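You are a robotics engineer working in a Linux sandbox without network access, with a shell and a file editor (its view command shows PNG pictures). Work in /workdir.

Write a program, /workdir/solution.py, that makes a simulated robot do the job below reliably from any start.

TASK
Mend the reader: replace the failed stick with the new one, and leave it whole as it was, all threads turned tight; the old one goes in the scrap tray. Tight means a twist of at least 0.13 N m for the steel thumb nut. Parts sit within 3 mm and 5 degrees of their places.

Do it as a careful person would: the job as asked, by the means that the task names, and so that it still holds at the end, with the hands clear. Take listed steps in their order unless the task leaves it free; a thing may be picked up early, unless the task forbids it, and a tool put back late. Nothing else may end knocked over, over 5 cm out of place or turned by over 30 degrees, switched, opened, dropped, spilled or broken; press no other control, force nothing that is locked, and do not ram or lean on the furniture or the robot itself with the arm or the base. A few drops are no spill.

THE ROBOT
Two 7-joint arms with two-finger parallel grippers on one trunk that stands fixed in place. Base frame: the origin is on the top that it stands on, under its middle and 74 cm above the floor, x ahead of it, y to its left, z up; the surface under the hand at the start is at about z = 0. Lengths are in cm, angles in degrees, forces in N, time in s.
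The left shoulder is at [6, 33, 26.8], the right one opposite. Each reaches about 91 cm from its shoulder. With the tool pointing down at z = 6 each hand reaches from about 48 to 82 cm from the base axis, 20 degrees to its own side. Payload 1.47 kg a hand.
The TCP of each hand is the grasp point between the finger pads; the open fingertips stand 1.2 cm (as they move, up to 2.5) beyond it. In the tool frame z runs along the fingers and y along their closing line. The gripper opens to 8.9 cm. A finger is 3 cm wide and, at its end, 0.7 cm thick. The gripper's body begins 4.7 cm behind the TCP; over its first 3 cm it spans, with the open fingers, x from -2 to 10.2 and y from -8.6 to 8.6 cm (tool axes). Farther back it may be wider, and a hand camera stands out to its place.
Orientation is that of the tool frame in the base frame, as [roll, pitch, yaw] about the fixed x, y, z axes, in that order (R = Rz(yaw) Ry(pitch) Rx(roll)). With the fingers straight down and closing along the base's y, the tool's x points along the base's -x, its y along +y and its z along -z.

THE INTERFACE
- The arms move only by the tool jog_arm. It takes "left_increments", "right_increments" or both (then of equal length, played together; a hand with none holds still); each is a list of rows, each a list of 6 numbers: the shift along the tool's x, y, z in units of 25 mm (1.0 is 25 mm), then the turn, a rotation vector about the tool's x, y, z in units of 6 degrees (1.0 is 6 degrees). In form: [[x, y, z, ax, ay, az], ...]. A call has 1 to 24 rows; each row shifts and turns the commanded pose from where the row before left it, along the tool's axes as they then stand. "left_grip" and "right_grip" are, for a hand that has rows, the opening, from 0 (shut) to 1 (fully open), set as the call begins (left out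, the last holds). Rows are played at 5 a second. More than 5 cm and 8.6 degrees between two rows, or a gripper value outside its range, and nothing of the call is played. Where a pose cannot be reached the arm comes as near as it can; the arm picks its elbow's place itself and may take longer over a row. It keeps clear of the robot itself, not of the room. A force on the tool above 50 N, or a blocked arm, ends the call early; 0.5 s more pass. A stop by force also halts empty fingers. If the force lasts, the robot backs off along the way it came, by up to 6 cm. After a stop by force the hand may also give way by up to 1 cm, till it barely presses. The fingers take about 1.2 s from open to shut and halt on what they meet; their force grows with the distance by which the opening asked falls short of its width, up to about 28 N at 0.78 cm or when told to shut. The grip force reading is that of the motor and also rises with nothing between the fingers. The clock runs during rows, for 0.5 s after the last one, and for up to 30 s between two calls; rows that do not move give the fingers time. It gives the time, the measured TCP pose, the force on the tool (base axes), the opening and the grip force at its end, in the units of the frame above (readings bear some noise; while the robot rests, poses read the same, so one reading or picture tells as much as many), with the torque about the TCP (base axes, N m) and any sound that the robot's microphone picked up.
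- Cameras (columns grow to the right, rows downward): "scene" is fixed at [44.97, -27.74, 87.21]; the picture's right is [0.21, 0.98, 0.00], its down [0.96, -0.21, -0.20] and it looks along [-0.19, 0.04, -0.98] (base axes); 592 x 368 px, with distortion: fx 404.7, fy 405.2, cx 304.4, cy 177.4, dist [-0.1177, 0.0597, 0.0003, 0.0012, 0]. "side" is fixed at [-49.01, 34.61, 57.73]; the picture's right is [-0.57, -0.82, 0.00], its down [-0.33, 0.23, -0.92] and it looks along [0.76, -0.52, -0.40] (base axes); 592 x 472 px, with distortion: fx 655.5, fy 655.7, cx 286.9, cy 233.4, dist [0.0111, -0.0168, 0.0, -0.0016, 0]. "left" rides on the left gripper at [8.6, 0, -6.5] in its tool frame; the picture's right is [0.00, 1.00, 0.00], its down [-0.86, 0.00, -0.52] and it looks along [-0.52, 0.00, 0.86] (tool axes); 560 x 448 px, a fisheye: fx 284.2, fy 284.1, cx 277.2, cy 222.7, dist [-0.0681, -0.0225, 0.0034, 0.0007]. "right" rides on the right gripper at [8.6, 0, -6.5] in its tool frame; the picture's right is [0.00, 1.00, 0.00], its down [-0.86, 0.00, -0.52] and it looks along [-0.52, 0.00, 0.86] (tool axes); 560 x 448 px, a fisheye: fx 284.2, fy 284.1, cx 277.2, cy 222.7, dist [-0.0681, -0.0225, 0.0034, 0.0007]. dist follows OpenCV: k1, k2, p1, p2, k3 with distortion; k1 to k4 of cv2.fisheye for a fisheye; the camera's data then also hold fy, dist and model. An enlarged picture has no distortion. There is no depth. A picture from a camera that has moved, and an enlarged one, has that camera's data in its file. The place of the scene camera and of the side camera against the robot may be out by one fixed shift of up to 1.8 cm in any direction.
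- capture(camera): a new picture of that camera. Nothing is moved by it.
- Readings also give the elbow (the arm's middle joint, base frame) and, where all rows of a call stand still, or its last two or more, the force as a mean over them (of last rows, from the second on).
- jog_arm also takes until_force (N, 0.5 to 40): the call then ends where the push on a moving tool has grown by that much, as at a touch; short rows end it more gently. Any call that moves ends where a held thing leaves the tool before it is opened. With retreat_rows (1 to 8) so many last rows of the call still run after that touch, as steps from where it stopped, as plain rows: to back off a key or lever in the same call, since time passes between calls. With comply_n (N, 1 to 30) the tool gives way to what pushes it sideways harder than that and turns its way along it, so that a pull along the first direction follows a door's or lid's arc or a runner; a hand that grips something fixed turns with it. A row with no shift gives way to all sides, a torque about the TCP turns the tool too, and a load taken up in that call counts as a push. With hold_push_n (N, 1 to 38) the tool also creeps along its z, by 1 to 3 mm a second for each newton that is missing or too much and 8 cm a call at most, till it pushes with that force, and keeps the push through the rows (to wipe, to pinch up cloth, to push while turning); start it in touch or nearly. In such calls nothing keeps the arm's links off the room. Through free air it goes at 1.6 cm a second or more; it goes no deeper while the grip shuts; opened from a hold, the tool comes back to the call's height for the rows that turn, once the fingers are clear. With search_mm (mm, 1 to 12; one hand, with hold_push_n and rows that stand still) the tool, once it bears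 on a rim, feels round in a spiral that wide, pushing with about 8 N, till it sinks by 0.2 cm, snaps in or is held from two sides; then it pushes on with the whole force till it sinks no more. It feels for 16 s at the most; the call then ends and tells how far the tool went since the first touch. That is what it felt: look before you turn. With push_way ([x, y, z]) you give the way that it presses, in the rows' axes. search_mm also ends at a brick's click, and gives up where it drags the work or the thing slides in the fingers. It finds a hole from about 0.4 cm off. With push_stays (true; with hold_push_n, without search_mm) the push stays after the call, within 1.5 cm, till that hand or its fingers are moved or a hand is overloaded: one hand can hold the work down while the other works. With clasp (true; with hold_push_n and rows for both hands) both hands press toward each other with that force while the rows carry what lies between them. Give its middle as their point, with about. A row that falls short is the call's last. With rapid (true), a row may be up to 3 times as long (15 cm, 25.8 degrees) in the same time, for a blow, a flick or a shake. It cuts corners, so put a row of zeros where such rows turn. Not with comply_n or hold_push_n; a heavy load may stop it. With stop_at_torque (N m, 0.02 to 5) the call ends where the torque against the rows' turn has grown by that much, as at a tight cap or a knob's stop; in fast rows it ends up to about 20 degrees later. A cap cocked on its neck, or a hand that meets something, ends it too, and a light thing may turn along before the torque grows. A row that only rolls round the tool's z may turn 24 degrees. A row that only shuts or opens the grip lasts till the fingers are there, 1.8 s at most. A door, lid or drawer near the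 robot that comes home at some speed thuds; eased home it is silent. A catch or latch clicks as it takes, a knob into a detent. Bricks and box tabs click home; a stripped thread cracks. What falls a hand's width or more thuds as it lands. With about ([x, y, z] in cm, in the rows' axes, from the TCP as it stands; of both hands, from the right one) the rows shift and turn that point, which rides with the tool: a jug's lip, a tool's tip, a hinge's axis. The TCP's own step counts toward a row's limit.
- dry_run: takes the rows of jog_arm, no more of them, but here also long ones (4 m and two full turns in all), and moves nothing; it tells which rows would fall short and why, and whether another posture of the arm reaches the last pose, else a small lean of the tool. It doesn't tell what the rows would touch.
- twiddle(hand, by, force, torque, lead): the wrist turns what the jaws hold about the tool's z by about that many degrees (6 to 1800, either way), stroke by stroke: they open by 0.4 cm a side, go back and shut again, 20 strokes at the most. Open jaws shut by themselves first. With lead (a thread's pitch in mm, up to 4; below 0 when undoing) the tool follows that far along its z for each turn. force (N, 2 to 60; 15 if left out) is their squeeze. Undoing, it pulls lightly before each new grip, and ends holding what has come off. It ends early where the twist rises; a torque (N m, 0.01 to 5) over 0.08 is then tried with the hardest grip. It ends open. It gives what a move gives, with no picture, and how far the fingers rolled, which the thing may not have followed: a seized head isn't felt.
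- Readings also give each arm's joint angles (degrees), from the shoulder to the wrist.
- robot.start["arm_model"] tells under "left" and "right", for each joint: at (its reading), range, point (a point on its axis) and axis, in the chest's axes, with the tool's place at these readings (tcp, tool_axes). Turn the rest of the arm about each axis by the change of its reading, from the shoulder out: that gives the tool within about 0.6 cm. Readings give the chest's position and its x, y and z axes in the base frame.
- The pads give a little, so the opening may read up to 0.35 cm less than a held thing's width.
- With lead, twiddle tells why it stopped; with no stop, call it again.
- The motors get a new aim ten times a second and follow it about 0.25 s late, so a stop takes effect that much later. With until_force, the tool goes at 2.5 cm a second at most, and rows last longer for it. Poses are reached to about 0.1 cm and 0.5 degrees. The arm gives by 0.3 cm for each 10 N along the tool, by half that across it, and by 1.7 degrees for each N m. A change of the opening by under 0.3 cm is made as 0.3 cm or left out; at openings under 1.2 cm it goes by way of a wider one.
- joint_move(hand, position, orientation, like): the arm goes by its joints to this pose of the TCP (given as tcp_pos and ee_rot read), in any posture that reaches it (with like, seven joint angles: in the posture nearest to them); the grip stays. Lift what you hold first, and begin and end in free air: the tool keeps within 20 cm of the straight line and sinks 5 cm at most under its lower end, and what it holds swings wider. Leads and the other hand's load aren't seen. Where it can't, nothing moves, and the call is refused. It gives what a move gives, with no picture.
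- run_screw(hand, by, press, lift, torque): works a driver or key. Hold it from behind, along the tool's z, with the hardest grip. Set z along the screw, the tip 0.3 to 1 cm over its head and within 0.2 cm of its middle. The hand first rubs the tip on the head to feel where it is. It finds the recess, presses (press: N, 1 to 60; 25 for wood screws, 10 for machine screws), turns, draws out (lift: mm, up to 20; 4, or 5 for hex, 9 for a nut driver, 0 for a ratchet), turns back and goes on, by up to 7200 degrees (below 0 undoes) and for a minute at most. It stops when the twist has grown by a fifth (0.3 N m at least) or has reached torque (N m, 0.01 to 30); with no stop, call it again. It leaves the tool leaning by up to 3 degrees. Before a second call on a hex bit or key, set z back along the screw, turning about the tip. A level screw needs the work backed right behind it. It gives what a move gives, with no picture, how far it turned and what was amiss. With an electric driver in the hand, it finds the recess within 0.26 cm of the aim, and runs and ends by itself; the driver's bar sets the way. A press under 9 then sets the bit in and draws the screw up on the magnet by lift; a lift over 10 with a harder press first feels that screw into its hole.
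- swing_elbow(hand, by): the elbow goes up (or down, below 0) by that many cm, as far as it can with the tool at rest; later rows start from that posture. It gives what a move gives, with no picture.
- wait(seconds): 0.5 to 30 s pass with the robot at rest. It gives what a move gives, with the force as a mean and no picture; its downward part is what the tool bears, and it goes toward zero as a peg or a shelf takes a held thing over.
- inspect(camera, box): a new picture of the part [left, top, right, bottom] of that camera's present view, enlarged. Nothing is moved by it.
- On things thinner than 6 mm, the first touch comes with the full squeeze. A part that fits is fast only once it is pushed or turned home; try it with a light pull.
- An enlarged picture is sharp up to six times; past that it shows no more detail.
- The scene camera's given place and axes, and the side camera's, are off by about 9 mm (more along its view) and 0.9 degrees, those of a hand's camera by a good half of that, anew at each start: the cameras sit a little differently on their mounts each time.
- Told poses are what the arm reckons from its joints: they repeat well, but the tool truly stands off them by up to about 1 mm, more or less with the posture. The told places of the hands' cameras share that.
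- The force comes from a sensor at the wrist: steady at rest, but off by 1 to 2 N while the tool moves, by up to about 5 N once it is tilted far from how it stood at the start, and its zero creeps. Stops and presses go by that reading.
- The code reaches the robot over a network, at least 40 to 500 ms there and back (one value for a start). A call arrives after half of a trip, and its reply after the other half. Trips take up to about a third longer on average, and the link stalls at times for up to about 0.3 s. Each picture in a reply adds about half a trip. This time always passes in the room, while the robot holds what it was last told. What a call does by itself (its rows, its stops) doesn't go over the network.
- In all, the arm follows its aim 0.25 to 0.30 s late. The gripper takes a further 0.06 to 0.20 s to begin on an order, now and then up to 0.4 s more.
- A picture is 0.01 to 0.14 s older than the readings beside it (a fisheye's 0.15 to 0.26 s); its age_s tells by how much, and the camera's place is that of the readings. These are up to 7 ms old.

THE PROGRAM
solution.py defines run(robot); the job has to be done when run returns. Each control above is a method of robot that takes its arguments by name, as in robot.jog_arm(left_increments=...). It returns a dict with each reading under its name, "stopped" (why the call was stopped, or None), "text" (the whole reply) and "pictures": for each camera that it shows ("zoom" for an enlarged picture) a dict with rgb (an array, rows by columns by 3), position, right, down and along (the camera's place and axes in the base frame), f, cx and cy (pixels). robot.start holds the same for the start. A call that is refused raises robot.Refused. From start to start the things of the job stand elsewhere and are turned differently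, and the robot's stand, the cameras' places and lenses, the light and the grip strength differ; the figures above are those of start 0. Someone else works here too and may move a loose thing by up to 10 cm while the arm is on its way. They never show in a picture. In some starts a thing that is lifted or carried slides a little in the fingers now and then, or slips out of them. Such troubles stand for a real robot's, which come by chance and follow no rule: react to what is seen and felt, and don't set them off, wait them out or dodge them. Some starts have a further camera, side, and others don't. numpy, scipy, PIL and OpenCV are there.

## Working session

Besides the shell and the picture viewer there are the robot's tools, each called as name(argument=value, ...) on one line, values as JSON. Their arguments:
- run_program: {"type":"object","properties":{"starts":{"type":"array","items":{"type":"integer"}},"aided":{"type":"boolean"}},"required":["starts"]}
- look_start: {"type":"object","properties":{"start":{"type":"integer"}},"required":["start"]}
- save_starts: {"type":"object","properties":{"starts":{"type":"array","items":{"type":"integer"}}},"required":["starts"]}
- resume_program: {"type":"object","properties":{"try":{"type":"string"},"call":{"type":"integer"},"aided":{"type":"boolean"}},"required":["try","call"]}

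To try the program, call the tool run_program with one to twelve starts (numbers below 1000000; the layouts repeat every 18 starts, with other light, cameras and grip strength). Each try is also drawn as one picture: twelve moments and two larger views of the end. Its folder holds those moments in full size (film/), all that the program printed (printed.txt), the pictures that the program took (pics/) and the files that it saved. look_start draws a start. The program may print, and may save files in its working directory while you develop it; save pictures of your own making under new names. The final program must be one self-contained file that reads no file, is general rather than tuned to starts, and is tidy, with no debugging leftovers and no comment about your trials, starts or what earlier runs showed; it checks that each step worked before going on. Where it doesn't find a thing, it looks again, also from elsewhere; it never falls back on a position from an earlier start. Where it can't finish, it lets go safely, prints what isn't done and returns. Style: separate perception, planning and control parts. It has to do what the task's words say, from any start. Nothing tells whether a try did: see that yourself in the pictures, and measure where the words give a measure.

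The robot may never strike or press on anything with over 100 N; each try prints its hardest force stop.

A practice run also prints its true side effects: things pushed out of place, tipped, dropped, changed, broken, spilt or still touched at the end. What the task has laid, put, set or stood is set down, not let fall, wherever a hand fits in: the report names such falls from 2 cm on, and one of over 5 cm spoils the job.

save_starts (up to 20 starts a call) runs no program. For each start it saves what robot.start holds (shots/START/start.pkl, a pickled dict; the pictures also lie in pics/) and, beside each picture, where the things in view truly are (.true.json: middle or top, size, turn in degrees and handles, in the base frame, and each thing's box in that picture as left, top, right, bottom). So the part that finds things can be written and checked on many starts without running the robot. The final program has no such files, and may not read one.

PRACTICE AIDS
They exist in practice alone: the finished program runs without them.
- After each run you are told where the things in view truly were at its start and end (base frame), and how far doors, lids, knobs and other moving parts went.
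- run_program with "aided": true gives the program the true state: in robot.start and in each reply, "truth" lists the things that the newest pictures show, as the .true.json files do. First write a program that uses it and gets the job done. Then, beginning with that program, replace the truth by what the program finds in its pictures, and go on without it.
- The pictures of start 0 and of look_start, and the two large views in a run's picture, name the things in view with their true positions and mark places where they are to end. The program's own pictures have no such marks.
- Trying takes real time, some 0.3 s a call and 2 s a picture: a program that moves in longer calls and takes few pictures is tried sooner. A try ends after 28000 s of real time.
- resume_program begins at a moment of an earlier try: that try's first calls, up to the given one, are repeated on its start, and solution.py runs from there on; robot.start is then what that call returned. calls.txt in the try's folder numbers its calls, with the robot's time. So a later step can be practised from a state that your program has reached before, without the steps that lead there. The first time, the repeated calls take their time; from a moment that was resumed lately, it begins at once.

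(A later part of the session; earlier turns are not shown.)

```bash
cd /workdir; grep -v "doesn't reach there" runs/051_start177/printed.txt | cut -c1-170 | tail -22; awk '/===== 15/{f=1} f' runs/051_start177/log.txt | grep -v "doesn't reach\|wait" | cut -c1-235 | head -120
```

```text
== 5 [364 745s] look into the reader
== 6 [375 779s] pull the plug
== 7 [407 850s] put the plug aside
[415 865s] Trouble: the left arm falls short; trying another way.
== 8 [435 902s] draw the old stick from its socket
== 9 [489 1019s] put the old stick in the tray
== 10 [513 1078s] lay the new stick in
[522 1096s] Trouble: the new stick slipped out of the fingers; looking for it.
== 11 [547 1148s] push the new stick home
== 12 [589 1226s] push the plug in
== 13 [619 1283s] put the heat sink on
== 14 [637 1322s] put the hood on
== 15 [654 1354s] put the first nut on
[674 1410s] Trouble: the first nut slipped out of the fingers; looking for it.
[693 1446s] Trouble: the first nut slipped out of the fingers; looking for it.
[772 1598s] Trouble: the first nut does not go into its place; beginning the step again.
== 15 [774 1608s] put the first nut on
[774 1608s] Trouble: the first nut does not go into its place; beginning the step again.
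== 15 [776 1617s] put the first nut on
[776 1617s] Could not put the first nut on: the first nut does not go into its place.
[784 1652s] Not done: put the first nut on; tighten the first nut; put the second nut on; tighten the second nut; check the work.
END calls 784 sim 1652 real 2093 cpu 151
 654 1353.7 ===== 15 put the first nut on
 654 1353.7 CHOOSE_VISIT ('right', np.int64(14)) cpu 1.0
 654 1353.7 ROUTE ('left', array([-39.03,  59.  ,  34.  ]), 'top 103.4 cost 125.4') cpu 0.1
 654 1353.7 APPROACH (array([-153.,    0.,    3.,   98.,   -0.,   81.,    0.]), '0.0') cpu 0.1
 654 1353.7 ROUTE ('left', array([ 19.62, -13.03,  34.  ]), 'top 34.0 cost 1.5') cpu 0.1
 654 1353.7 ROUTE ('left', array([ 25.96, -34.44,  34.  ]), 'top 42.0 cost 107.5') cpu 0.1
 654 1353.7 ROUTE ('left', array([ 19.62, -13.03,  34.  ]), 'top 34.0 cost 1.5') cpu 0.1
 654 1353.7 ROUTE ('left', array([ 19.62, -13.03,  34.  ]), 'top 34.0 cost 1.9') cpu 0.1
 654 1353.7 ROUTE ('left', array([ 19.62, -13.03,  34.  ]), 'top 34.0 cost 1.0') cpu 0.1
 654 1353.7 ROUTE ('left', array([ 19.62, -13.03,  34.  ]), 'top 34.0 cost 2.3') cpu 0.1
 655 1360.6   jog_a l 17 [ -5.16  19.24 -24.33  -0.09 -17.88   0.02] -> [19.56, -13.09, 34.08] [180.0, 0.0, -133.0] F [-0.3, 0.1, 0.2] T [-0.01, -0.04, 0.0] w 6.19 q [ 34   0  40  98   0  82 -59]  
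 656 1367.0   joint l 1 [0. 0. 0. 0. 0. 0.] -> [-35.59, 57.02, 33.96] [-179.8, 0.0, 150.1] F [0.2, 0.3, 0.1] T [-0.04, 0.03, 0.0] w 6.19 q [-139    0  -11   98    0   81    0]  
 656 1367.0 ROUTE ('left', array([-39.03,  59.  ,  34.  ]), 'top 34.0 cost 0.0') cpu 0.1
 657 1369.2   jog_a l 7 [ 3.99  0.   -0.01 -0.06  0.    0.03] -> [-39.04, 58.98, 34.01] [-179.8, -0.1, 150.1] F [-0.1, 0.2, 0.4] T [-0.04, -0.02, 0.0] w 6.19   
 657 1369.2 TRAVEL True cpu 0.8
 658 1370.8   jog_a r 1 [0. 0. 0. 0. 0. 0.] grip=3.2 -> [-39.02, -59.02, 33.97] [179.9, 0.2, -149.9] F [0.3, -0.1, 0.7] T [0.05, 0.05, -0.01] w 3.2   
 658 1370.8 ROUTE ('right', array([ 37.4 , -23.  ,   7.33]), 'top 34.0 cost 10.8') cpu 0.1
 658 1370.8 APPROACH (array([ 17., -29.,   1., 126.,   0.,  83., 121.]), '1.6') cpu 0.0
 658 1370.8 ROUTE ('right', array([-35.56, -57.02,  34.  ]), 'top 34.0 cost 0.0') cpu 0.1
 658 1370.8 ROUTE ('right', array([-39.02, -59.02,  34.  ]), 'top 34.0 cost 0.0') cpu 0.1
 658 1370.8 ROUTE ('right', array([-35.56, -57.02,  34.  ]), 'top 34.0 cost 0.0') cpu 0.1
 658 1370.8 ROUTE ('right', array([-35.56, -57.02,  34.  ]), 'top 34.0 cost 0.0') cpu 0.1
 658 1370.8 ROUTE ('right', array([-35.56, -57.02,  34.  ]), 'top 34.0 cost 0.0') cpu 0.1
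 658 1370.8 ROUTE ('right', array([-35.56, -57.02,  34.  ]), 'top 34.0 cost 0.0') cpu 0.1
 659 1373.6   jog_a r 7 [-4.   -0.02 -0.    0.05  0.1  -0.05] -> [-35.57, -56.98, 33.97] [179.9, 0.2, -149.8] F [0.2, 0.0, 0.8] T [0.03, 0.02, -0.01] w 3.2   
 660 1377.5   joint r 1 [0. 0. 0. 0. 0. 0.] -> [37.34, -22.94, 34.01] [-179.9, 0.0, -103.2] F [0.0, -0.1, 0.7] T [0.05, 0.0, -0.01] w 3.2 q [ 16 -29   1 126   1  83 120]  
 660 1377.5 ROUTE ('right', array([ 37.4 , -23.  ,   7.33]), 'top 34.0 cost 1.6') cpu 0.1
 661 1381.2   jog_a r 14 [ 0.02  0.   26.68 -0.03 -0.    0.05] -> [37.38, -23.09, 7.36] [-180.0, 0.1, -103.3] F [0.2, 0.0, 0.6] T [0.03, 0.03, -0.01] w 3.2 q [ 14 -10   4 157   1  33 120]  
 661 1381.2 TRAVEL True cpu 0.8
 662 1381.2 RATE first nut right 0.96 [ 37.43 -22.99  -0.  ] yaw -103.4 moved [-0.02  0.03 -0.    0.    0.   -0.  ] ERR [-0.07  0.01 -0.05] yaw 87.6 tilt 0
 662 1381.2 LOCATE True cpu 0.0
 663 1383.5   jog_a r 6 [-0.05 -0.03  2.11 -0.    0.03  0.02] force=6 -> [37.46, -23.05, 5.24] [-180.0, 0.1, -103.3] F [0.2, 0.0, 0.8] T [0.02, 0.02, -0.01] w 3.2   
 664 1385.9   jog_a r 8 [-0.01  0.01  2.4   0.    0.03  0.02] force=5 -> [37.48, -23.07, 2.9] [-180.0, 0.1, -103.3] F [-0.1, -0.1, 0.9] T [0.05, -0.01, -0.02] w 3.2   
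 664 1385.9 COME_DOWN True cpu 0.0
 665 1387.5   jog_a r 1 [0. 0. 0. 0. 0. 0.] grip=1.1 -> [37.49, -23.07, 2.92] [-180.0, 0.1, -103.3] F [0.1, -0.2, 1.3] T [0.05, 0.01, -0.02] w 2.2   
 665 1387.5 CLOSE_ON True cpu 0.0
 666 1390.2   jog_a r 10 [ 0.03 -0.04 -2.25 -0.   -0.05 -0.03] force=9 -> [37.47, -23.04, 5.13] [-180.0, 0.1, -103.3] F [0.2, -0.2, 0.5] T [0.06, 0.01, 0.0] w 2.2   
 666 1390.2 ROUTE ('right', array([ 20.02, -40.7 ,   9.34]), 'top 9.3 cost 108.6') cpu 0.1
 666 1390.2 APPROACH (array([ 26.,  -8., -48., 104., 174., -81., 112.]), '10.0') cpu 0.1
 666 1390.2 ROUTE ('right', array([ 37.47, -23.04,  34.  ]), 'top 34.0 cost 0.0') cpu 0.1
 666 1390.2 ROUTE ('right', array([ 37.47, -23.04,  34.  ]), 'top 34.0 cost 0.0') cpu 0.1
 666 1390.2 ROUTE ('right', array([ 37.47, -23.04,  34.  ]), 'top 34.0 cost 0.0') cpu 0.1
 666 1390.2 ROUTE ('right', array([ 37.47, -23.04,  34.  ]), 'top 34.0 cost 0.3') cpu 0.1
 666 1390.2 ROUTE ('right', array([ 37.47, -23.04,  34.  ]), 'top 34.0 cost 0.0') cpu 0.1
 666 1390.2 ROUTE ('right', array([ 37.47, -23.04,  34.  ]), 'top 34.0 cost 0.6') cpu 0.1
 667 1396.3   jog_a r 23 [ -0.04   0.02 -28.88  -0.     0.1    0.  ] -> [37.46, -22.96, 34.09] [179.8, -0.1, -103.3] F [0.3, 0.1, 0.2] T [0.01, 0.04, -0.02] w 2.2 q [ 16 -29   2 125   1  84 120]  
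 668 1396.3 REFUSED joint_move it found no way there; nothing moved
 668 1396.3 APPROACH (array([ 19., -29.,  -1., 126.,  -0.,  83., 121.]), '0.0') cpu 0.0
 669 1397.6   joint r 1 [0. 0. 0. 0. 0. 0.] -> [37.47, -22.97, 33.94] [179.9, -0.1, -103.3] F [0.0, 0.1, 0.6] T [0.02, -0.01, -0.02] w 2.2 q [ 18 -29   0 126   0  83 121]  
 670 1397.6 REFUSED joint_move it found no way there; nothing moved
 670 1397.6 ROUTE ('right', array([ 32.29, -47.44,  34.  ]), 'top 34.0 cost 0.6') cpu 0.1
 671 1403.6   jog_a r 24 [ 11.11   7.19   0.03   0.1    0.12 -91.6 ] -> [36.69, -38.8, 33.95] [-179.9, -0.2, -11.7] F [0.0, 0.1, 0.6] T [0.03, 0.0, -0.01] w 2.16 q [ 31 -39 -29 127 -18  88  20]  
 672 1407.4   jog_a r 17 [ -6.01   6.72  -0.02   0.06  -0.02 -58.29] -> [32.27, -47.45, 33.96] [-179.9, 0.0, 46.5] F [0.1, -0.1, 1.2] T [0.04, 0.02, -0.02] w 1.08 q [ 41 -55 -40 127 -32  99 -37] HEARD thud STOP stopped in row 17 (right
 674 1410.1   jog_a r 1 [0. 0. 0. 0. 0. 0.] grip=3.2 -> [32.28, -47.44, 33.95] [-179.9, 0.0, 46.5] F [0.2, -0.2, 1.1] T [0.05, 0.03, -0.02] w 3.2   
 674 1410.1 FAIL in travel the first nut slipped out of the fingers
 674 1410.1 FAIL in move_part the first nut slipped out of the fingers
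 674 1410.1 PRINT Trouble: the first nut slipped out of the fingers; looking for it.
 674 1410.1 CHOOSE_VISIT ('right', np.int64(7)) cpu 0.0
 674 1410.1 ROUTE ('right', array([ 32.24, -47.48,  16.  ]), 'top 34.0 cost 0.1') cpu 0.1
 674 1410.1 APPROACH (array([-28., -35.,  -1., 130.,  -1.,  85.,  17.]), '0.0') cpu 0.0
 675 1415.7   jog_a r 23 [-0.03  0.05 17.96 -0.1   0.08 91.5 ] -> [32.28, -47.44, 15.95] [179.8, 0.2, -44.8] F [0.2, -0.1, 1.0] T [0.05, 0.03, -0.01] w 3.2 q [ 17 -39 -44 154 -30  60  41]  
 675 1415.7 TRAVEL True cpu 0.1
 676 1415.7 SEARCH_FALLEN first nut [ 32.24 -47.48] 8 [([33.9, -25.1, 0.6], 0), ([36.4, -48.7, 0.6], 180)]
 677 1415.7 FALLEN first nut 1 0.78 [ 36.23 -48.7   -0.28] yaw 2.4 lean 1.8 ERR [-0.18  0.01 -0.33] yaw -2.6 tilt 180
 677 1415.7 FALLEN first nut 1 0.80 [ 36.24 -48.71  -0.25] yaw -8.9 lean 2.2 ERR [-0.17  0.   -0.3 ] yaw -13.9 tilt 180
 677 1415.7 FALLEN first nut 1 0.72 [ 36.1  -48.62   0.85] yaw -43.1 lean 101.0 ERR [ 0.03 -0.35  0.15] yaw -48.1 tilt 180
 678 1415.7 FALLEN first nut 1 0.63 [ 21.47 -40.36   3.44] yaw 15.7 lean 40.2 ERR [-15.18   8.59   3.26] yaw 10.7 tilt 180
 678 1415.7 FALLEN first nut 1 0.63 [ 21.   -39.93   3.24] yaw 14.8 lean 39.7 ERR [-15.66   9.01   3.06] yaw 9.8 tilt 180
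 679 1415.7 FALLEN first nut 1 0.49 [ 19.04 -53.78   1.38] yaw 2.4 lean 11.5 ERR [-17.45  -5.14   1.32] yaw -2.6 tilt 180
 679 1415.7 FALLEN first nut 1 0.58 [ 20.29 -53.61   3.68] yaw 75.9 lean 87.4 ERR [-16.66  -4.94   3.11] yaw 70.9 tilt 180
 681 1415.7 FALLEN first nut 1 0.79 [ 21.8  -39.04   5.68] yaw 42.6 lean 93.8 ERR [-14.22  10.06   5.04] yaw 37.6 tilt 180
 681 1415.7 FALLEN first nut 1 0.63 [ 22.01 -40.8    4.36] yaw 18.9 lean 39.7 ERR [-14.64   8.14   4.18] yaw 13.9 tilt 180
 682 1415.7 FALLEN first nut 1 0.59 [ 23.03 -41.72   4.17] yaw -46.6 lean 44.2 ERR [-13.65   7.24   3.96] yaw -51.6 tilt 180
 682 1415.7 CHOOSE_VISIT ('right', np.int64(0)) cpu 0.0
 682 1415.7 ROUTE ('right', array([ 36.24, -48.71,  12.  ]), 'top 15.9 cost 0.2') cpu 0.1
 682 1415.7 APPROACH (array([-30., -27.,   2., 124.,   1.,  83., -54.]), '0.0') cpu 0.0
 683 1430.1   jog_a r 17 [  3.92   0.3    3.98  -0.06   0.18 -70.14] -> [36.28, -48.67, 11.92] [179.7, 0.1, 25.2] F [-0.1, -0.1, 0.9] T [0.05, -0.01, -0.01] w 3.2 q [ 39 -35 -66 150 -41  54 -21]  
 683 1430.1 TRAVEL True cpu 0.1
 684 1430.1 FALLEN first nut 2 0.92 [ 36.28 -48.73  -0.09] yaw -15.6 lean 2.2 ERR [-0.14 -0.03 -0.14] yaw -20.6 tilt 180
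 684 1430.1 FALLEN first nut 2 0.91 [ 36.28 -48.73  -0.09] yaw -0.1 lean 2.0 ERR [-0.14 -0.02 -0.14] yaw -5.1 tilt 180
 684 1430.1 FALLEN first nut 2 0.01 [ 36.08 -48.52   0.36] yaw -26.5 lean 100.8 ERR [ 0.   -0.25 -0.34] yaw -31.5 tilt 180
 684 1430.1 FIND_FALLEN first nut cpu 9.6
 684 1430.1 CHOOSE_VISIT ('right', np.int64(15)) cpu 0.3
 685 1433.2   jog_a r 1 [0. 0. 0. 0. 0. 0.] grip=3.2 -> [36.28, -48.67, 11.92] [179.7, 0.1, 25.1] F [-0.1, -0.2, 1.0] T [0.06, -0.02, -0.01] w 3.2   
 685 1433.2 ROUTE ('right', array([ 36.28, -48.73,   7.33]), 'top 11.9 cost 2.2') cpu 0.1
 685 1433.2 APPROACH (array([-28., -27.,   0., 124.,   0.,  83., -42.]), '0.0') cpu 0.0
 686 1435.5   jog_a r 7 [ 0.01  0.03  4.63  0.16  0.02 10.73] -> [36.28, -48.7, 7.32] [179.9, 0.0, 14.3] F [0.1, 0.2, 0.7] T [0.0, 0.0, -0.01] w 3.2   
 686 1435.5 TRAVEL True cpu 0.1
 687 1435.5 RATE first nut right 0.98 [ 36.31 -48.72  -0.  ] yaw -165.6 moved [-0.03 -0.   -0.    0.    0.    0.  ] ERR [-0.09 -0.02 -0.05] yaw 9.4 tilt 180
 687 1435.5 LOCATE True cpu 0.0
 688 1437.9   jog_a r 6 [ 0.03  0.01  2.1   0.03  0.   -0.04] force=6 -> [36.32, -48.7, 5.26] [180.0, 0.0, 14.3] F [0.0, 0.1, 0.9] T [0.02, 0.01, -0.02] w 3.2   
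 689 1440.3   jog_a r 8 [-0.    0.01  2.41 -0.    0.   -0.04] force=5 -> [36.36, -48.68, 2.83] [179.9, 0.1, 14.3] F [0.2, 0.0, 1.1] T [0.04, 0.03, -0.02] w 3.2   
 689 1440.3 COME_DOWN True cpu 0.0
 690 1441.6   jog_a r 1 [0. 0. 0. 0. 0. 0.] grip=1.1 -> [36.35, -48.68, 2.83] [180.0, 0.1, 14.8] F [0.1, 0.1, 1.1] T [0.01, 0.04, -0.01] w 2.16   
 690 1441.6 CLOSE_ON True cpu 0.0
 691 1443.2   jog_a r 10 [ 0.02 -0.01 -2.2   0.02 -0.05 -0.28] force=9 -> [36.39, -48.67, 3.95] [179.9, 0.0, 14.8] F [-0.2, 0.1, 0.8] T [0.01, -0.02, -0.02] w 1.08   STOP stopped in row 5 (right hand): the held thing left the tool; the
 693 1445.9   jog_a r 1 [0. 0. 0. 0. 0. 0.] grip=3.2 -> [36.38, -48.68, 3.96] [179.9, 0.0, 14.8] F [0.0, 0.1, 0.7] T [0.02, -0.01, -0.03] w 3.2   
 693 1445.9 FAIL in move_part the first nut slipped out of the fingers
 693 1445.9 PRINT Trouble: the first nut slipped out of the fingers; looking for it.
 694 1448.2   jog_a r 8 [-0.01  0.02 -9.05  0.    0.    0.  ] -> [36.34, -48.67, 12.96] [179.9, 0.0, 14.8] F [-0.2, 0.0, 0.6] T [0.03, -0.03, -0.01] w 3.2 q [ 37 -35 -63 149 -38  55 -12]  
 694 1448.2 CHOOSE_VISIT ('right', np.int64(1)) cpu 0.0
 694 1448.2 ROUTE ('right', array([ 36.35, -48.7 ,  16.  ]), 'top 16.0 cost 0.2') cpu 0.1
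 694 1448.2 APPROACH (array([-23., -27.,  -3., 124.,  -2.,  83., -71.]), '0.0') cpu 0.0
 695 1451.4   jog_a r 11 [ -0.03   0.02  -3.01   0.1    0.03 -30.2 ] -> [36.41, -48.72, 16.03] [179.8, 0.0, 44.7] F [-0.3, -0.1, 0.7] T [0.04, -0.04, -0.02] w 3.2   
 695 1451.4 TRAVEL True cpu 0.1
 696 1451.4 SEARCH_FALLEN first nut [ 36.35 -48.7 ] 8 [([33.9, -25.1, 0.6], 0), ([36.4, -48.8, 0.6], 180)]
 697 1451.4 FALLEN first nut 1 0.89 [ 36.35 -48.84  -0.14] yaw -14.6 lean 1.8 ERR [-0.06 -0.05 -0.19] yaw -17.6 tilt 180
 697 1451.4 FALLEN first nut 1 0.90 [ 36.35 -48.83  -0.14] yaw 11.1 lean 1.7 ERR [-0.07 -0.04 -0.19] yaw 8.1 tilt 180
 698 1451.4 FALLEN first nut 1 0.53 [ 48.94 -62.63   5.05] yaw -35.5 lean 67.4 ERR [ 12.12 -14.12   4.66] yaw -38.5 tilt 180
 698 1451.4 FALLEN first nut 1 0.42 [ 47.51 -60.63   6.29] yaw 44.2 lean 67.0 ERR [ 10.69 -12.12   5.91] yaw 41.2 tilt 180
 699 1451.4 FALLEN first nut 1 0.50 [ 49.46 -52.6    5.61] yaw 26.2 lean 75.9 ERR [12.75 -4.24  5.15] yaw 23.2 tilt 180
 700 1451.4 FALLEN first nut 1 0.42 [ 48.88 -53.91   4.21] yaw 5.0 lean 21.6 ERR [12.68 -5.07  4.12] yaw 2.0 tilt 180
 700 1451.4 FALLEN first nut 1 0.56 [ 48.7  -52.81   7.5 ] yaw 73.6 lean 104.0 ERR [12.6  -3.57  6.77] yaw 70.6 tilt 180
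 701 1451.4 FALLEN first nut 1 0.42 [ 46.86 -46.13   1.44] yaw -175.2 lean 77.2 ERR [10.99  2.58  0.96] yaw 1.8 tilt 180
 701 1451.4 FALLEN first nut 1 0.58 [ 48.39 -43.24   1.75] yaw 158.9 lean 102.7 ERR [11.46  5.64  1.03] yaw -24.1 tilt 180
 702 1451.4 FALLEN first nut 1 0.43 [ 49.57 -54.67   3.04] yaw -10.1 lean 22.6 ERR [13.38 -5.9   2.95] yaw -13.1 tilt 180
 702 1451.4 FALLEN first nut 1 0.61 [ 49.32 -51.95   7.2 ] yaw 80.2 lean 76.0 ERR [12.61 -3.59  6.73] yaw 77.2 tilt 180
 703 1451.4 FALLEN first nut 1 0.57 [ 47.35 -43.03   1.44] yaw 132.8 lean 77.3 ERR [11.48  5.69  0.97] yaw -50.2 tilt 180
 703 1451.4 FALLEN first nut 1 0.47 [ 47.01 -40.99   4.32] yaw -159.9 lean 77.2 ERR [11.14  7.72  3.84] yaw 17.1 tilt 180
 703 1451.4 CHOOSE_VISIT ('right', np.int64(0)) cpu 0.0
```

```bash
cd /workdir && awk '/===== 15/{f=1} f' runs/051_start177/log.txt | grep -v "doesn't reach\|wait\|FALLEN\|ROUTE" | awk '$1>=704' | cut -c1-200 | head -110
```

```text
 704 1467.7   jog_a r 17 [ -0.1    0.     4.01   0.06   0.12 -69.79] -> [36.32, -48.81, 11.95] [-180.0, -0.3, 114.7] F [0.1, 0.1, 1.1] T [0.02, 0.01, -0.01] w 3.2   
 704 1467.7 TRAVEL True cpu 0.1
 705 1467.7 CHOOSE_VISIT ('right', np.int64(19)) cpu 0.3
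 706 1470.8   jog_a r 1 [0. 0. 0. 0. 0. 0.] grip=3.2 -> [36.32, -48.81, 11.95] [180.0, -0.3, 114.6] F [0.1, 0.1, 0.9] T [0.02, 0.01, -0.01] w 3.2   
 706 1470.8 APPROACH (array([ -29.,  -26.,    1.,  124.,    0.,   83., -133.]), '0.0') cpu 0.1
 707 1473.1   jog_a r 7 [ 0.    0.05  4.65 -0.02 -0.15  9.23] -> [36.36, -48.75, 7.31] [180.0, 0.1, 105.4] F [0.0, 0.1, 0.8] T [0.01, 0.0, -0.01] w 3.2   
 707 1473.1 TRAVEL True cpu 0.1
 708 1473.1 RATE first nut right 0.94 [ 36.37 -48.79  -0.  ] yaw -74.6 moved [ 0. -0. -0. -0.  0.  0.] ERR [-0.03  0.01 -0.05] yaw -77.6 tilt 180
 708 1473.1 LOCATE True cpu 0.0
 709 1475.5   jog_a r 6 [-0.01  0.    2.09 -0.    0.03 -0.01] force=6 -> [36.35, -48.78, 5.24] [-179.9, 0.1, 105.4] F [0.1, 0.2, 1.1] T [0.0, 0.04, 0.0] w 3.2   
 710 1477.8   jog_a r 8 [-0.    0.01  2.4  -0.03  0.03 -0.01] force=5 -> [36.4, -48.77, 2.83] [180.0, 0.1, 105.4] F [0.2, 0.2, 1.1] T [0.0, 0.02, -0.01] w 3.2   
 710 1477.8 COME_DOWN True cpu 0.0
 711 1479.6   jog_a r 1 [0. 0. 0. 0. 0. 0.] grip=1.1 -> [36.38, -48.76, 2.8] [180.0, 0.1, 105.4] F [0.0, 0.4, 1.0] T [-0.01, 0.02, -0.01] w 2.16   
 711 1479.6 CLOSE_ON True cpu 0.0
 712 1482.4   jog_a r 10 [ 0.01  0.   -2.18  0.   -0.05  0.02] force=9 -> [36.37, -48.76, 4.98] [180.0, 0.1, 105.4] F [0.1, 0.2, 0.3] T [0.0, 0.01, -0.02] w 2.16   
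 712 1482.4 APPROACH (array([ 42., -12., -59., 105., 169., -82., -62.]), '9.8') cpu 0.1
 713 1488.5   jog_a r 23 [ -0.03  -0.01 -29.01  -0.     0.1    0.  ] -> [36.43, -48.74, 33.97] [180.0, 0.1, 105.4] F [-0.1, 0.3, 0.1] T [-0.01, 0.0, -0.01] w 2.16 q [ 49 -51 -47 121 -35  97 -96]  
 714 1488.5 REFUSED joint_move it found no way there; nothing moved
 714 1488.5 APPROACH (array([ -27.,  -26.,    0.,  124.,    0.,   83., -133.]), '0.0') cpu 0.1
 715 1491.2   joint r 1 [0. 0. 0. 0. 0. 0.] -> [36.47, -48.73, 34.0] [180.0, 0.1, 105.4] F [0.2, 0.0, 0.6] T [0.03, 0.04, -0.01] w 2.16 q [ -26  -26   -1  124   -1   83 -132]  
 716 1491.2 REFUSED joint_move it found no way there; nothing moved
 717 1497.1   jog_a r 24 [ -1.31  -1.54   0.     0.18  -0.01 145.94] -> [33.86, -48.04, 33.99] [-180.0, 0.2, -40.6] F [0.1, 0.1, 0.6] T [0.01, 0.02, -0.01] w 2.16   
 718 1501.3   jog_a r 17 [-0.59  1.42  0.    0.03  0.04 92.87] -> [32.23, -47.57, 33.97] [-179.9, 0.0, -133.0] F [0.2, 0.0, 0.5] T [0.02, 0.03, -0.01] w 2.16   
 719 1501.3 REFUSED joint_move it found no way there; nothing moved
 720 1507.6   jog_a r 24 [ 3.45 13.62 20.91  0.05 -0.1   0.11] -> [19.91, -40.68, 13.11] [-179.9, 0.0, -133.3] F [0.1, 0.2, 0.7] T [0.01, 0.01, -0.01] w 2.16 q [-50 -79  25 179  25  79  83]  
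 721 1509.7   jog_a r 3 [ 0.01  0.    3.84 -0.   -0.   -0.  ] -> [19.94, -40.63, 9.22] [-180.0, 0.1, -133.3] F [0.1, 0.1, 0.2] T [0.01, 0.02, 0.0] w 2.16   
 721 1509.7 TRAVEL True cpu 1.0
 722 1509.7 RATE reader right 0.90 [ 25.48 -34.89  -0.01] yaw -133.5 moved [-0.03 -0.04 -0.01  0.01  0.08 -0.06] ERR [-0.02  0.11 -0.06] yaw -0.5 tilt 0
 722 1509.7 LOCATE True cpu 0.1
 723 1509.7 REFIT first nut on right True rating 0.96 moved [ 0.01 -0.01 -0.03 -0.    1.16 -0.  ] ERR [-0.02  0.1  -0.06] yaw -77.3 tilt 180
 724 1512.2   jog_a r 4 [ 0.13 -0.    2.15 -0.03 -1.27  0.11] -> [20.01, -40.83, 7.16] [179.6, 1.4, -133.5] F [0.0, 0.2, 0.7] T [-0.01, 0.0, -0.01] w 2.16   
 725 1513.5   jog_a r 2 [ 0.01  0.04  0.02  0.12  0.02 -0.01] -> [20.0, -40.83, 7.16] [179.6, 1.4, -133.5] F [0.0, 0.3, 0.7] T [-0.03, 0.01, -0.01] w 2.16   
 726 1514.7   jog_a r 2 [ 0.01  0.04  0.02  0.12  0.02 -0.01] -> [20.0, -40.83, 7.16] [179.6, 1.4, -133.5] F [-0.1, 0.2, 0.7] T [-0.01, -0.02, -0.01] w 2.16   
 727 1515.8   jog_a r 2 [ 0.01  0.04  0.02  0.12  0.02 -0.01] -> [20.0, -40.83, 7.16] [179.6, 1.4, -133.5] F [-0.1, 0.0, 0.7] T [0.02, -0.01, -0.01] w 2.16   
 728 1518.4   jog_a r 12 [ 0.02 -0.    0.93  0.    0.    0.  ] force=4.5 -> [20.08, -40.84, 6.73] [179.7, 1.4, -133.5] F [-0.1, -0.1, 1.2] T [0.01, 0.01, 0.0] w 2.16   STOP stopped in row 9 (right han
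 730 1524.3   jog_a r 19 [ 0.  -0.   0.2  0.   0.   0. ] -> [20.18, -41.08, 6.75] [179.5, 1.4, -133.8] F [-2.2, -1.6, 8.1] T [-0.04, 0.07, 0.01] w 2.16   
 731 1525.7   jog_a r 3 [ 0.1  -0.24 -0.22 -0.19 -0.    0.3 ] -> [20.21, -41.12, 6.75] [179.4, 1.5, -133.6] F [-0.2, -0.3, 0.6] T [0.07, -0.03, 0.0] w 2.16   
 732 1527.0   jog_a r 7 [ 0.01 -0.    0.52  0.    0.    0.  ] force=4.5 -> [20.23, -41.12, 6.75] [179.4, 1.5, -133.6] F [0.1, 0.2, 0.8] T [0.04, -0.01, 0.0] w 2.16   STOP stopped in row 3 (right hand)
 734 1529.5   jog_a r 2 [-0.01  0.01 -0.5   0.    0.    0.  ] -> [20.2, -41.1, 7.25] [179.4, 1.5, -133.6] F [0.2, 0.0, 0.3] T [0.03, 0.03, -0.01] w 2.16   
 735 1531.0   jog_a r 3 [-0.02  0.57  0.18  0.6   0.15 -0.13] -> [19.95, -40.78, 7.15] [179.7, 0.9, -133.6] F [0.0, -0.1, 0.2] T [0.04, 0.01, -0.01] w 2.16   
 736 1532.0   jog_a r 2 [ 0.03  0.15  0.07  0.31 -0.45 -0.13] -> [19.95, -40.79, 7.15] [179.7, 1.0, -133.6] F [0.1, -0.2, 0.2] T [0.05, 0.02, -0.01] w 2.16   
 737 1533.3   jog_a r 2 [ 0.02  0.15  0.07  0.31 -0.35 -0.13] -> [19.94, -40.79, 7.14] [179.9, 1.4, -133.6] F [0.1, 0.0, 0.3] T [0.03, 0.01, 0.0] w 2.16   
 738 1534.7   jog_a r 2 [ 0.    0.04  0.02  0.03  0.02 -0.04] -> [19.94, -40.79, 7.14] [179.9, 1.4, -133.6] F [0.1, -0.1, 0.2] T [0.03, 0.01, 0.0] w 2.16   
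 739 1537.4   jog_a r 12 [ 0.02 -0.    0.91  0.    0.    0.  ] force=4.5 -> [20.07, -40.82, 6.74] [179.4, 1.6, -133.6] F [-0.1, -0.2, 1.2] T [0.04, -0.02, 0.0] w 2.16   STOP stopped in row 10 (right h
 741 1542.1   jog_a r 19 [ 0.01 -0.    0.2   0.    0.    0.  ] -> [20.23, -40.74, 6.73] [179.5, 1.2, -133.7] F [0.0, -1.4, 4.3] T [-0.04, -0.02, 0.0] w 2.16   
 742 1543.3   jog_a r 2 [-0.17 -0.06 -0.19  0.1   0.4   0.1 ] -> [20.38, -40.57, 6.81] [179.3, 1.1, -133.6] F [-0.3, 0.0, 0.4] T [0.03, -0.05, -0.01] w 2.16   
 743 1544.9   jog_a r 8 [ 0.01 -0.01  0.58  0.    0.    0.  ] force=4.5 -> [20.36, -40.55, 6.73] [179.3, 1.0, -133.6] F [-0.4, 0.1, 1.0] T [0.01, 0.0, -0.01] w 2.16   STOP stopped in row 5 (right hand
 745 1547.4   jog_a r 2 [-0.01  0.01 -0.5   0.    0.    0.  ] -> [20.37, -40.58, 7.26] [179.3, 1.1, -133.6] F [-0.1, 0.3, 0.2] T [-0.01, -0.02, -0.01] w 2.16   
 746 1548.9   jog_a r 3 [ 0.48  0.09  0.15  0.71 -0.32 -0.13] -> [19.99, -40.89, 7.15] [179.9, 1.3, -133.5] F [0.1, 0.3, 0.5] T [0.0, 0.02, -0.01] w 2.16   
 747 1551.7   jog_a r 12 [ 0.02 -0.    0.92  0.    0.    0.  ] force=4.5 -> [20.15, -40.95, 6.72] [179.7, 0.9, -133.6] F [-0.4, 0.2, 1.5] T [0.01, -0.01, -0.01] w 2.16   STOP stopped in row 11 (right 
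 749 1557.7   jog_a r 19 [ 0.  -0.   0.2  0.   0.   0. ] -> [20.25, -41.11, 6.73] [179.9, 1.2, -133.7] F [1.3, -2.3, 7.8] T [-0.02, -0.05, -0.01] w 2.16   
 750 1558.8   jog_a r 2 [ 0.04 -0.18 -0.21  0.2  -0.3   0.1 ] -> [20.23, -41.07, 6.73] [180.0, 1.6, -133.6] F [0.1, -0.1, 0.8] T [0.0, 0.02, -0.01] w 2.12   
 751 1560.2   jog_a r 7 [ 0.01 -0.    0.5   0.    0.    0.  ] force=4.5 -> [20.22, -41.07, 6.73] [180.0, 1.6, -133.6] F [-0.5, 0.0, 0.9] T [0.0, -0.01, -0.01] w 2.12   STOP stopped in row 3 (right han
 753 1562.7   jog_a r 2 [-0.01  0.   -0.5   0.    0.    0.  ] -> [20.21, -41.08, 7.24] [180.0, 1.6, -133.6] F [-0.2, -0.1, 0.2] T [0.05, -0.03, 0.0] w 2.12   
 754 1564.3   jog_a r 3 [-0.12  0.44  0.16  0.    0.25 -0.13] -> [20.07, -40.72, 7.09] [179.8, 1.1, -133.6] F [0.0, 0.0, 0.5] T [0.05, 0.01, -0.01] w 2.12   
 755 1566.5   jog_a r 11 [ 0.02 -0.    0.86  0.    0.    0.  ] force=4.5 -> [20.15, -40.8, 6.73] [179.8, 1.1, -133.6] F [-0.2, -0.1, 1.1] T [0.05, -0.02, -0.01] w 2.12   STOP stopped in row 8 (right h
 757 1572.4   jog_a r 19 [ 0.  -0.   0.2  0.   0.   0. ] -> [20.22, -40.96, 6.72] [179.6, 1.1, -133.8] F [1.1, -2.5, 7.6] T [-0.05, -0.01, -0.01] w 2.12   
 758 1573.5   jog_a r 2 [ 0.06 -0.16 -0.19 -0.2  -0.    0.2 ] -> [20.23, -40.97, 6.72] [179.3, 1.1, -133.7] F [-0.1, -0.2, 0.6] T [0.04, -0.01, -0.01] w 2.12   
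 759 1574.8   jog_a r 7 [ 0.01 -0.    0.49  0.    0.    0.  ] force=4.5 -> [20.25, -40.95, 6.72] [179.3, 1.1, -133.6] F [-0.2, 0.3, 0.7] T [0.01, -0.03, -0.01] w 2.12   STOP stopped in row 3 (right ha
 761 1577.3   jog_a r 2 [-0.01  0.01 -0.5   0.    0.    0.  ] -> [20.24, -40.98, 7.25] [179.3, 1.1, -133.7] F [0.0, -0.1, 0.3] T [0.04, 0.0, -0.02] w 2.12   
 762 1578.8   jog_a r 3 [ 0.23  0.39  0.15  0.7  -0.25 -0.16] -> [19.93, -40.95, 7.15] [179.8, 1.0, -133.6] F [-0.3, 0.3, 0.3] T [-0.01, -0.05, -0.01] w 2.12   
 763 1579.7   jog_a r 2 [ 0.01  0.15  0.07  0.21 -0.35 -0.13] -> [19.92, -40.95, 7.15] [179.8, 1.0, -133.6] F [-0.2, 0.2, 0.1] T [0.0, -0.02, -0.01] w 2.12   
 764 1580.9   jog_a r 2 [ 0.    0.04  0.02  0.06 -0.1  -0.04] -> [19.92, -40.95, 7.15] [179.8, 1.0, -133.6] F [-0.2, 0.2, 0.3] T [0.01, -0.02, -0.01] w 2.12   
 765 1582.8   jog_a r 2 [ 0.    0.04  0.02  0.06 -0.1  -0.04] -> [19.92, -40.96, 7.13] [179.6, 1.5, -133.6] F [-0.1, 0.2, 0.5] T [0.0, -0.02, -0.02] w 2.12   
 766 1585.6   jog_a r 12 [ 0.02 -0.    0.9   0.    0.    0.  ] force=4.5 -> [20.06, -40.94, 6.71] [179.7, 1.3, -133.6] F [-0.2, 0.1, 1.0] T [0.06, -0.03, -0.01] w 2.12   STOP stopped in row 10 (right 
 768 1591.5   jog_a r 19 [ 0.  -0.   0.2  0.   0.   0. ] -> [20.0, -40.97, 6.7] [178.9, 1.5, -133.2] F [-3.7, 2.0, 6.4] T [0.08, 0.08, -0.01] w 2.12   
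 769 1592.7   jog_a r 2 [ 0.06  0.02 -0.19 -0.81 -0.2  -0.4 ] -> [20.0, -40.97, 6.71] [178.9, 1.5, -133.3] F [-0.6, 0.4, 1.0] T [0.04, -0.01, -0.02] w 2.12   
 770 1594.9   jog_a r 7 [ 0.01 -0.01  0.48  0.    0.    0.  ] force=4.5 -> [19.96, -40.95, 6.26] [178.5, 1.6, -133.1] F [-1.5, 2.4, 0.5] T [0.08, 0.0, -0.01] w 2.12   
 770 1594.9 THREAD_ON True cpu 0.2
 771 1597.1   jog_a r 7 [ 0.01 -0.01  0.55  0.    0.    0.  ] force=5 -> [19.98, -40.92, 5.75] [178.4, 1.6, -133.0] F [-1.7, 2.4, 1.3] T [0.05, 0.02, -0.01] w 2.12   
 771 1597.1 START_NUT (False, np.float64(0.64), [([33.9, -25.1, 0.6], 0), ([20.0, -40.9, 3.5], 178)]) cpu 0.2
 772 1598.4   jog_a r 3 [-0.07  0.06 -2.5   0.    0.    0.  ] -> [19.99, -40.97, 8.2] [178.5, 1.6, -133.1] F [-0.2, -0.1, 0.2] T [0.05, -0.03, -0.01] w 2.12   
 772 1598.4 MOVE_PART False cpu 2.0
 772 1598.4 PRINT Trouble: the first nut does not go into its place; beginning the step again.
 773 1605.6   jog_a r 2 [ 0.01 -0.01 -0.   -0.12 -0.03 -0.01] -> [20.0, -41.04, 8.18] [178.5, 1.6, -133.1] F [-0.3, 0.1, 0.2] T [0.02, -0.04, -0.01] w 2.12   
 774 1607.8   jog_a r 7 [-0.05  0.04 -2.99  0.    0.   -0.  ] force=8 -> [20.02, -41.06, 11.22] [178.5, 1.6, -133.1] F [0.0, 0.0, 0.3] T [0.03, -0.01, -0.01] w 2.12   
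 774 1607.8 ===== 15 put the first nut on
 774 1607.8 PRINT Trouble: the first nut does not go into its place; beginning the step again.
 775 1614.8   jog_a r 2 [-0.   -0.02 -0.03  0.    0.   -0.  ] -> [20.02, -41.04, 11.21] [178.5, 1.6, -133.1] F [-0.2, -0.1, 0.3] T [0.05, -0.03, -0.01] w 2.12   
 776 1617.0   jog_a r 7 [-0.09  0.09 -2.99  0.    0.   -0.  ] force=8 -> [20.04, -41.02, 14.31] [178.5, 1.6, -133.1] F [-0.3, 0.3, 0.4] T [0.0, -0.03, -0.02] w 2.12   
 776 1617.0 ===== 15 put the first nut on
 776 1617.0 PRINT Could not put the first nut on: the first nut does not go into its place.
 776 1617.0 Traceback (most recent call last):
  File "solution.py", line 2839, in run
    job.attempt(step)
    ~~~~~~~~~~~^^^^^^
  File "solution.py", line 2817, in attempt
    return step()
  File "solution.py", line 3006, in go
    step(); _floor_png(self)
    ~~~~^^
  File "solution.py", line 2474, in <lambda>
                                     ~~~~~~~~~~~~^^^^^^^
  File "solution.py", line 2581, in fit_nut
    self.transfer(nut, [Place("reader", raised(self.seats[nut], THREAD_LENGTH))], self.start_nut, self.SWING)
    ~~~~~~~~~~~~~^^^^^^^^^^^^^^^^^^^^^^^^^^^^^^^^^^^^^^^^^^^^^^^^^^^^^^^^^^^^^^^^^^^^^^^^^^^^^^^^^^^^^^^^^^^^
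  File "solution.py", line 2422, in transfer
    raise Failure(f"the {name} does not go into its place")
<run_path>.Failure: the first nut does not go into its place
 777 1624.3   jog_a r 2 [-0.02  0.   -0.07  0.    0.   -0.  ] -> [20.04, -41.02, 14.3] [178.5, 1.6, -133.1] F [-0.5, 0.3, 0.2] T [-0.01, -0.05, -0.02] w 2.12   
 778 1635.9   jog_a r 24 [ 0.27 -0.25  9.53  0.    0.   -0.  ] force=4 -> [20.1, -41.06, 6.68] [178.5, 1.7, -133.1] F [-0.6, 0.0, 1.0] T [0.02, -0.11, -0.02] w 2.12 q [  12 -100  -73  181  -70   99  1
 780 1638.5   jog_a r 1 [0. 0. 0. 0. 0. 0.] grip=3.2 -> [20.08, -41.07, 6.69] [178.5, 1.6, -133.1] F [-0.6, 0.1, 0.9] T [0.02, -0.09, -0.02] w 3.17   
 781 1640.3   jog_a r 5 [-0.13  0.12 -4.5   0.    0.    0.  ] -> [20.07, -41.01, 11.21] [178.6, 1.6, -133.1] F [-0.5, 0.1, 0.4] T [0.0, -0.06, -0.01] w 3.17   
 781 1640.3 APPROACH (array([-150.,    0.,    0.,   98.,    0.,   81.,   -0.]), '0.0') cpu 0.1
 782 1644.5   jog_a r 14 [ -3.58 -13.08 -22.93   1.47   1.65   0.02] -> [32.09, -47.78, 34.0] [-179.9, -0.2, -132.9] F [-0.4, 0.2, 0.6] T [0.0, -0.05, -0.02] w 3.17 q [ 52 -64 -42 126 -39 106 150]  
 783 1649.3   joint r 1 [0. 0. 0. 0. 0. 0.] -> [-35.61, -56.98, 33.98] [-179.9, -0.1, -150.2] F [-0.2, 0.1, 0.7] T [0.03, -0.03, -0.01] w 3.17 q [-137    0  -13   98    0   81    0]  
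 784 1651.6   jog_a r 7 [ 3.99 -0.02 -0.   -0.03 -0.03 -0.06] -> [-39.0, -59.03, 34.01] [-179.9, -0.1, -150.1] F [-0.1, 0.0, 0.5] T [0.05, -0.01, -0.02] w 3.17   
 784 1651.6 TRAVEL True cpu 0.8
 784 1651.6 PRINT Not done: put the first nut on; tighten the first nut; put the second nut on; tighten the second nut; check the work.
```

```bash
cd /workdir && awk '/===== 1 /{f=1} f' runs/051_start177/log.txt | grep -v "wait" | cut -c1-210 | head -34; echo; awk '/===== 15/{f=1} /===== 16/{f=0} f' runs/050_start159/log.txt | grep "APPROACH\|joint\|REFUSED\|TRAVEL\| q \[" | cut -c1-220 | head -30
```

```text
  51  114.3 ===== 1 take the first nut off
  51  114.3 CHOOSE_VISIT ('right', np.int64(1)) cpu 0.0
  52  121.7   jog_a r 1 [0. 0. 0. 0. 0. 0.] grip=3.2 -> [-38.99, -59.0, 33.99] [179.8, 0.0, -149.9] F [0.0, -0.1, 0.3] T [0.02, 0.01, 0.0] w 3.17   
  52  121.7 ROUTE ('right', array([ 20.08, -40.61,  10.23]), 'top 34.0 cost 127.4') cpu 0.1
  52  121.7 APPROACH (array([ 61., -25., -65., 106., 157., -85., -46.]), '9.9') cpu 0.1
  52  121.7 ROUTE ('right', array([-35.56, -57.02,  34.  ]), 'top 34.0 cost 0.0') cpu 0.1
  52  121.7 ROUTE ('right', array([-38.99, -59.  ,  34.  ]), 'top 34.0 cost 0.0') cpu 0.1
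  52  121.7 ROUTE ('right', array([-35.56, -57.02,  34.  ]), 'top 34.0 cost 0.0') cpu 0.1
  52  121.7 ROUTE ('right', array([-35.56, -57.02,  34.  ]), 'top 34.0 cost 0.0') cpu 0.1
  52  121.7 ROUTE ('right', array([-35.56, -57.02,  34.  ]), 'top 34.0 cost 0.0') cpu 0.1
  52  121.7 ROUTE ('right', array([-35.56, -57.02,  34.  ]), 'top 34.0 cost 0.0') cpu 0.1
  53  124.6   jog_a r 7 [-3.98 -0.02 -0.    0.02  0.   -0.05] -> [-35.6, -57.05, 34.01] [179.8, 0.0, -149.9] F [-0.2, -0.3, 0.5] T [0.04, -0.03, -0.01] w 3.17   
  54  131.3   joint r 1 [0. 0. 0. 0. 0. 0.] -> [32.41, -47.27, 33.98] [179.8, 0.1, -133.8] F [0.0, -0.3, 0.3] T [0.04, 0.0, 0.0] w 3.17 q [ 62 -25 -66 106 157 -86 -46]  
  54  131.3 ROUTE ('right', array([ 20.08, -40.61,  10.23]), 'top 34.0 cost 9.9') cpu 0.1
  55  134.9   jog_a r 14 [ 3.72 13.46 23.78  0.08  0.05 -0.05] -> [20.05, -40.66, 10.23] [179.9, 0.1, -133.8] F [0.1, 0.0, 0.5] T [0.0, 0.01, 0.0] w 3.17 q [ 38 -34 -47 162 147 -48 -26]  
  55  134.9 TRAVEL True cpu 0.8
  56  134.9 RATE reader right 0.94 [ 25.65 -34.74  -0.02] yaw 46.3 moved [ 0.1   0.02 -0.02 -0.02 -0.07 -0.1 ] ERR [ 0.05  0.06 -0.07] yaw 0.3 tilt 0
  56  134.9 LOCATE True cpu 0.1
  57  137.3   jog_a r 6 [-0.1   0.06  2.13  0.02 -0.05 23.55] force=6 -> [20.17, -40.59, 8.06] [179.9, 0.0, -157.4] F [-0.1, 0.1, 0.5] T [-0.01, -0.02, 0.0] w 3.17   
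  58  139.6   jog_a r 7 [ 0.01  0.02  2.39  0.03 -0.02 -0.05] force=5 -> [20.1, -40.52, 5.67] [179.9, 0.0, -157.3] F [0.2, 0.0, 0.4] T [0.01, 0.03, 0.0] w 3.17   
  58  139.6 COME_DOWN True cpu 0.0
  59  143.6   jog_a r 13 [  0.   0.   0.   0.   0. -47.] grip=1.1 -> [20.1, -40.5, 5.69] [-180.0, -0.1, -110.0] F [0.4, 0.0, 1.2] T [0.08, 0.04, 0.0] w 2.12   
  60  145.1   jog_a r 3 [ 0.    0.    0.    0.    0.   47.05] grip=2.7 -> [20.17, -40.57, 5.64] [-179.8, 0.0, -157.4] F [0.0, -0.1, 0.2] T [0.02, 0.0, 0.01] w 2.65   
  61  148.9   jog_a r 13 [  0.   0.   0.   0.   0. -47.] torque=0.17 grip=1.1 -> [20.1, -40.49, 5.68] [-179.8, 0.0, -110.0] F [0.1, -0.5, 0.5] T [0.07, -0.01, 0.01] w 2.2   
  62  150.4   jog_a r 3 [ 0.    0.    0.    0.    0.   47.03] grip=2.7 -> [20.16, -40.56, 5.66] [180.0, -0.2, -157.3] F [0.3, 0.1, 0.1] T [0.0, 0.05, 0.01] w 2.68   
  62  150.4 LOOSEN True cpu 0.0
  63  152.9   jog_a r 3 [  0.   0.   0.   0.   0. -47.] grip=1.7 -> [20.13, -40.53, 5.67] [-180.0, 0.0, -110.0] F [0.3, -0.4, 0.3] T [0.06, 0.01, 0.01] w 2.16   
  64  154.5   jog_a r 3 [ 0.    0.    0.    0.    0.   47.05] grip=2.7 -> [20.13, -40.54, 5.63] [-179.8, -0.2, -157.2] F [0.2, -0.2, 0.2] T [0.03, 0.04, -0.01] w 2.68   
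  65  156.2   jog_a r 3 [  0.   0.   0.   0.   0. -47.] grip=1.7 -> [20.13, -40.53, 5.65] [179.9, -0.2, -109.9] F [-0.4, -0.1, 0.2] T [0.04, 0.02, 0.01] w 2.16   
  66  158.0   jog_a r 3 [ 0.   0.   0.   0.   0.  47.1] grip=2.7 -> [20.13, -40.53, 5.7] [-179.8, -0.1, -157.6] F [-0.2, 0.1, 0.5] T [-0.01, -0.03, 0.0] w 2.72   
  67  160.3   jog_a r 3 [  0.   0.   0.   0.   0. -47.] grip=1.7 -> [20.12, -40.53, 5.71] [180.0, 0.0, -110.1] F [0.3, -0.6, 0.4] T [0.06, 0.07, 0.01] w 2.2   
  68  162.1   jog_a r 3 [ 0.    0.    0.    0.    0.   46.96] grip=2.7 -> [20.17, -40.51, 5.68] [-179.8, -0.2, -157.6] F [-0.1, -0.3, 0.3] T [0.04, -0.01, 0.01] w 2.72   
  69  164.0   jog_a r 3 [  0.   0.   0.   0.   0. -47.] grip=1.7 -> [20.13, -40.52, 5.66] [-179.9, -0.1, -110.1] F [-0.2, 0.8, 0.3] T [0.0, 0.01, 0.02] w 2.16   
  70  165.6   jog_a r 3 [ 0.    0.    0.    0.    0.   46.96] grip=2.7 -> [20.13, -40.48, 5.73] [-179.7, 0.0, -157.5] F [0.0, -0.1, 0.7] T [0.03, 0.0, -0.01] w 2.68   

 739 1471.4 APPROACH (array([-18., -35.,   0., 130.,   0.,  85.,  86.]), '0.3') cpu 0.1
 740 1474.4   jog_a r 11 [  1.7   -8.95   3.64   4.98 -18.24 -30.29] -> [32.79, -41.43, 7.3] [-180.0, 0.0, -103.8] F [0.2, -0.4, 0.5] T [0.07, 0.04, 0.0] w 3.2 q [  0 -21 -21 166 -13  34  96]  
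 740 1474.4 TRAVEL True cpu 0.2
 745 1482.5 APPROACH (array([ 66., -31., -65., 107., 152., -88., -40.]), '9.6') cpu 0.1
 746 1488.2   jog_a r 23 [  0.11  -1.9  -28.99  -0.    -0.    -0.  ] -> [34.74, -42.01, 33.93] [-180.0, 0.0, -103.7] F [0.0, -0.4, 0.1] T [0.06, 0.02, 0.0] w 2.18 q [  3 -36 -14 129  -8  86  96]  
 747 1488.2 REFUSED joint_move it found no way there; nothing moved
 747 1488.2 APPROACH (array([-17., -35.,  -0., 130.,  -0.,  85.,  87.]), '0.0') cpu 0.1
 748 1489.6   joint r 1 [0. 0. 0. 0. 0. 0.] -> [34.62, -41.91, 34.03] [-180.0, 0.0, -103.7] F [0.1, -0.4, 0.2] T [0.06, 0.04, 0.01] w 2.18 q [-18 -35   0 130   0  85  86]  
 749 1489.6 REFUSED joint_move it found no way there; nothing moved
 750 1492.6   jog_a r 11 [ 6.33 -0.36  0.01 -0.    0.   30.79] -> [32.08, -47.8, 33.98] [179.8, -0.2, -134.6] F [0.3, -0.3, 0.0] T [0.05, 0.05, 0.0] w 2.18 q [-28 -35  -1 130  -1  85 106]  
 751 1492.6 REFUSED joint_move it found no way there; nothing moved
 752 1498.2   jog_a r 23 [ 3.57 13.28 24.86 -0.43 -0.08 -0.01] -> [20.0, -40.9, 9.2] [179.6, 0.0, -134.7] F [0.2, -0.5, 0.1] T [0.08, 0.04, 0.0] w 2.18 q [  7 -88 -53 181 -53  87 143]  
 752 1498.2 TRAVEL True cpu 0.6
```

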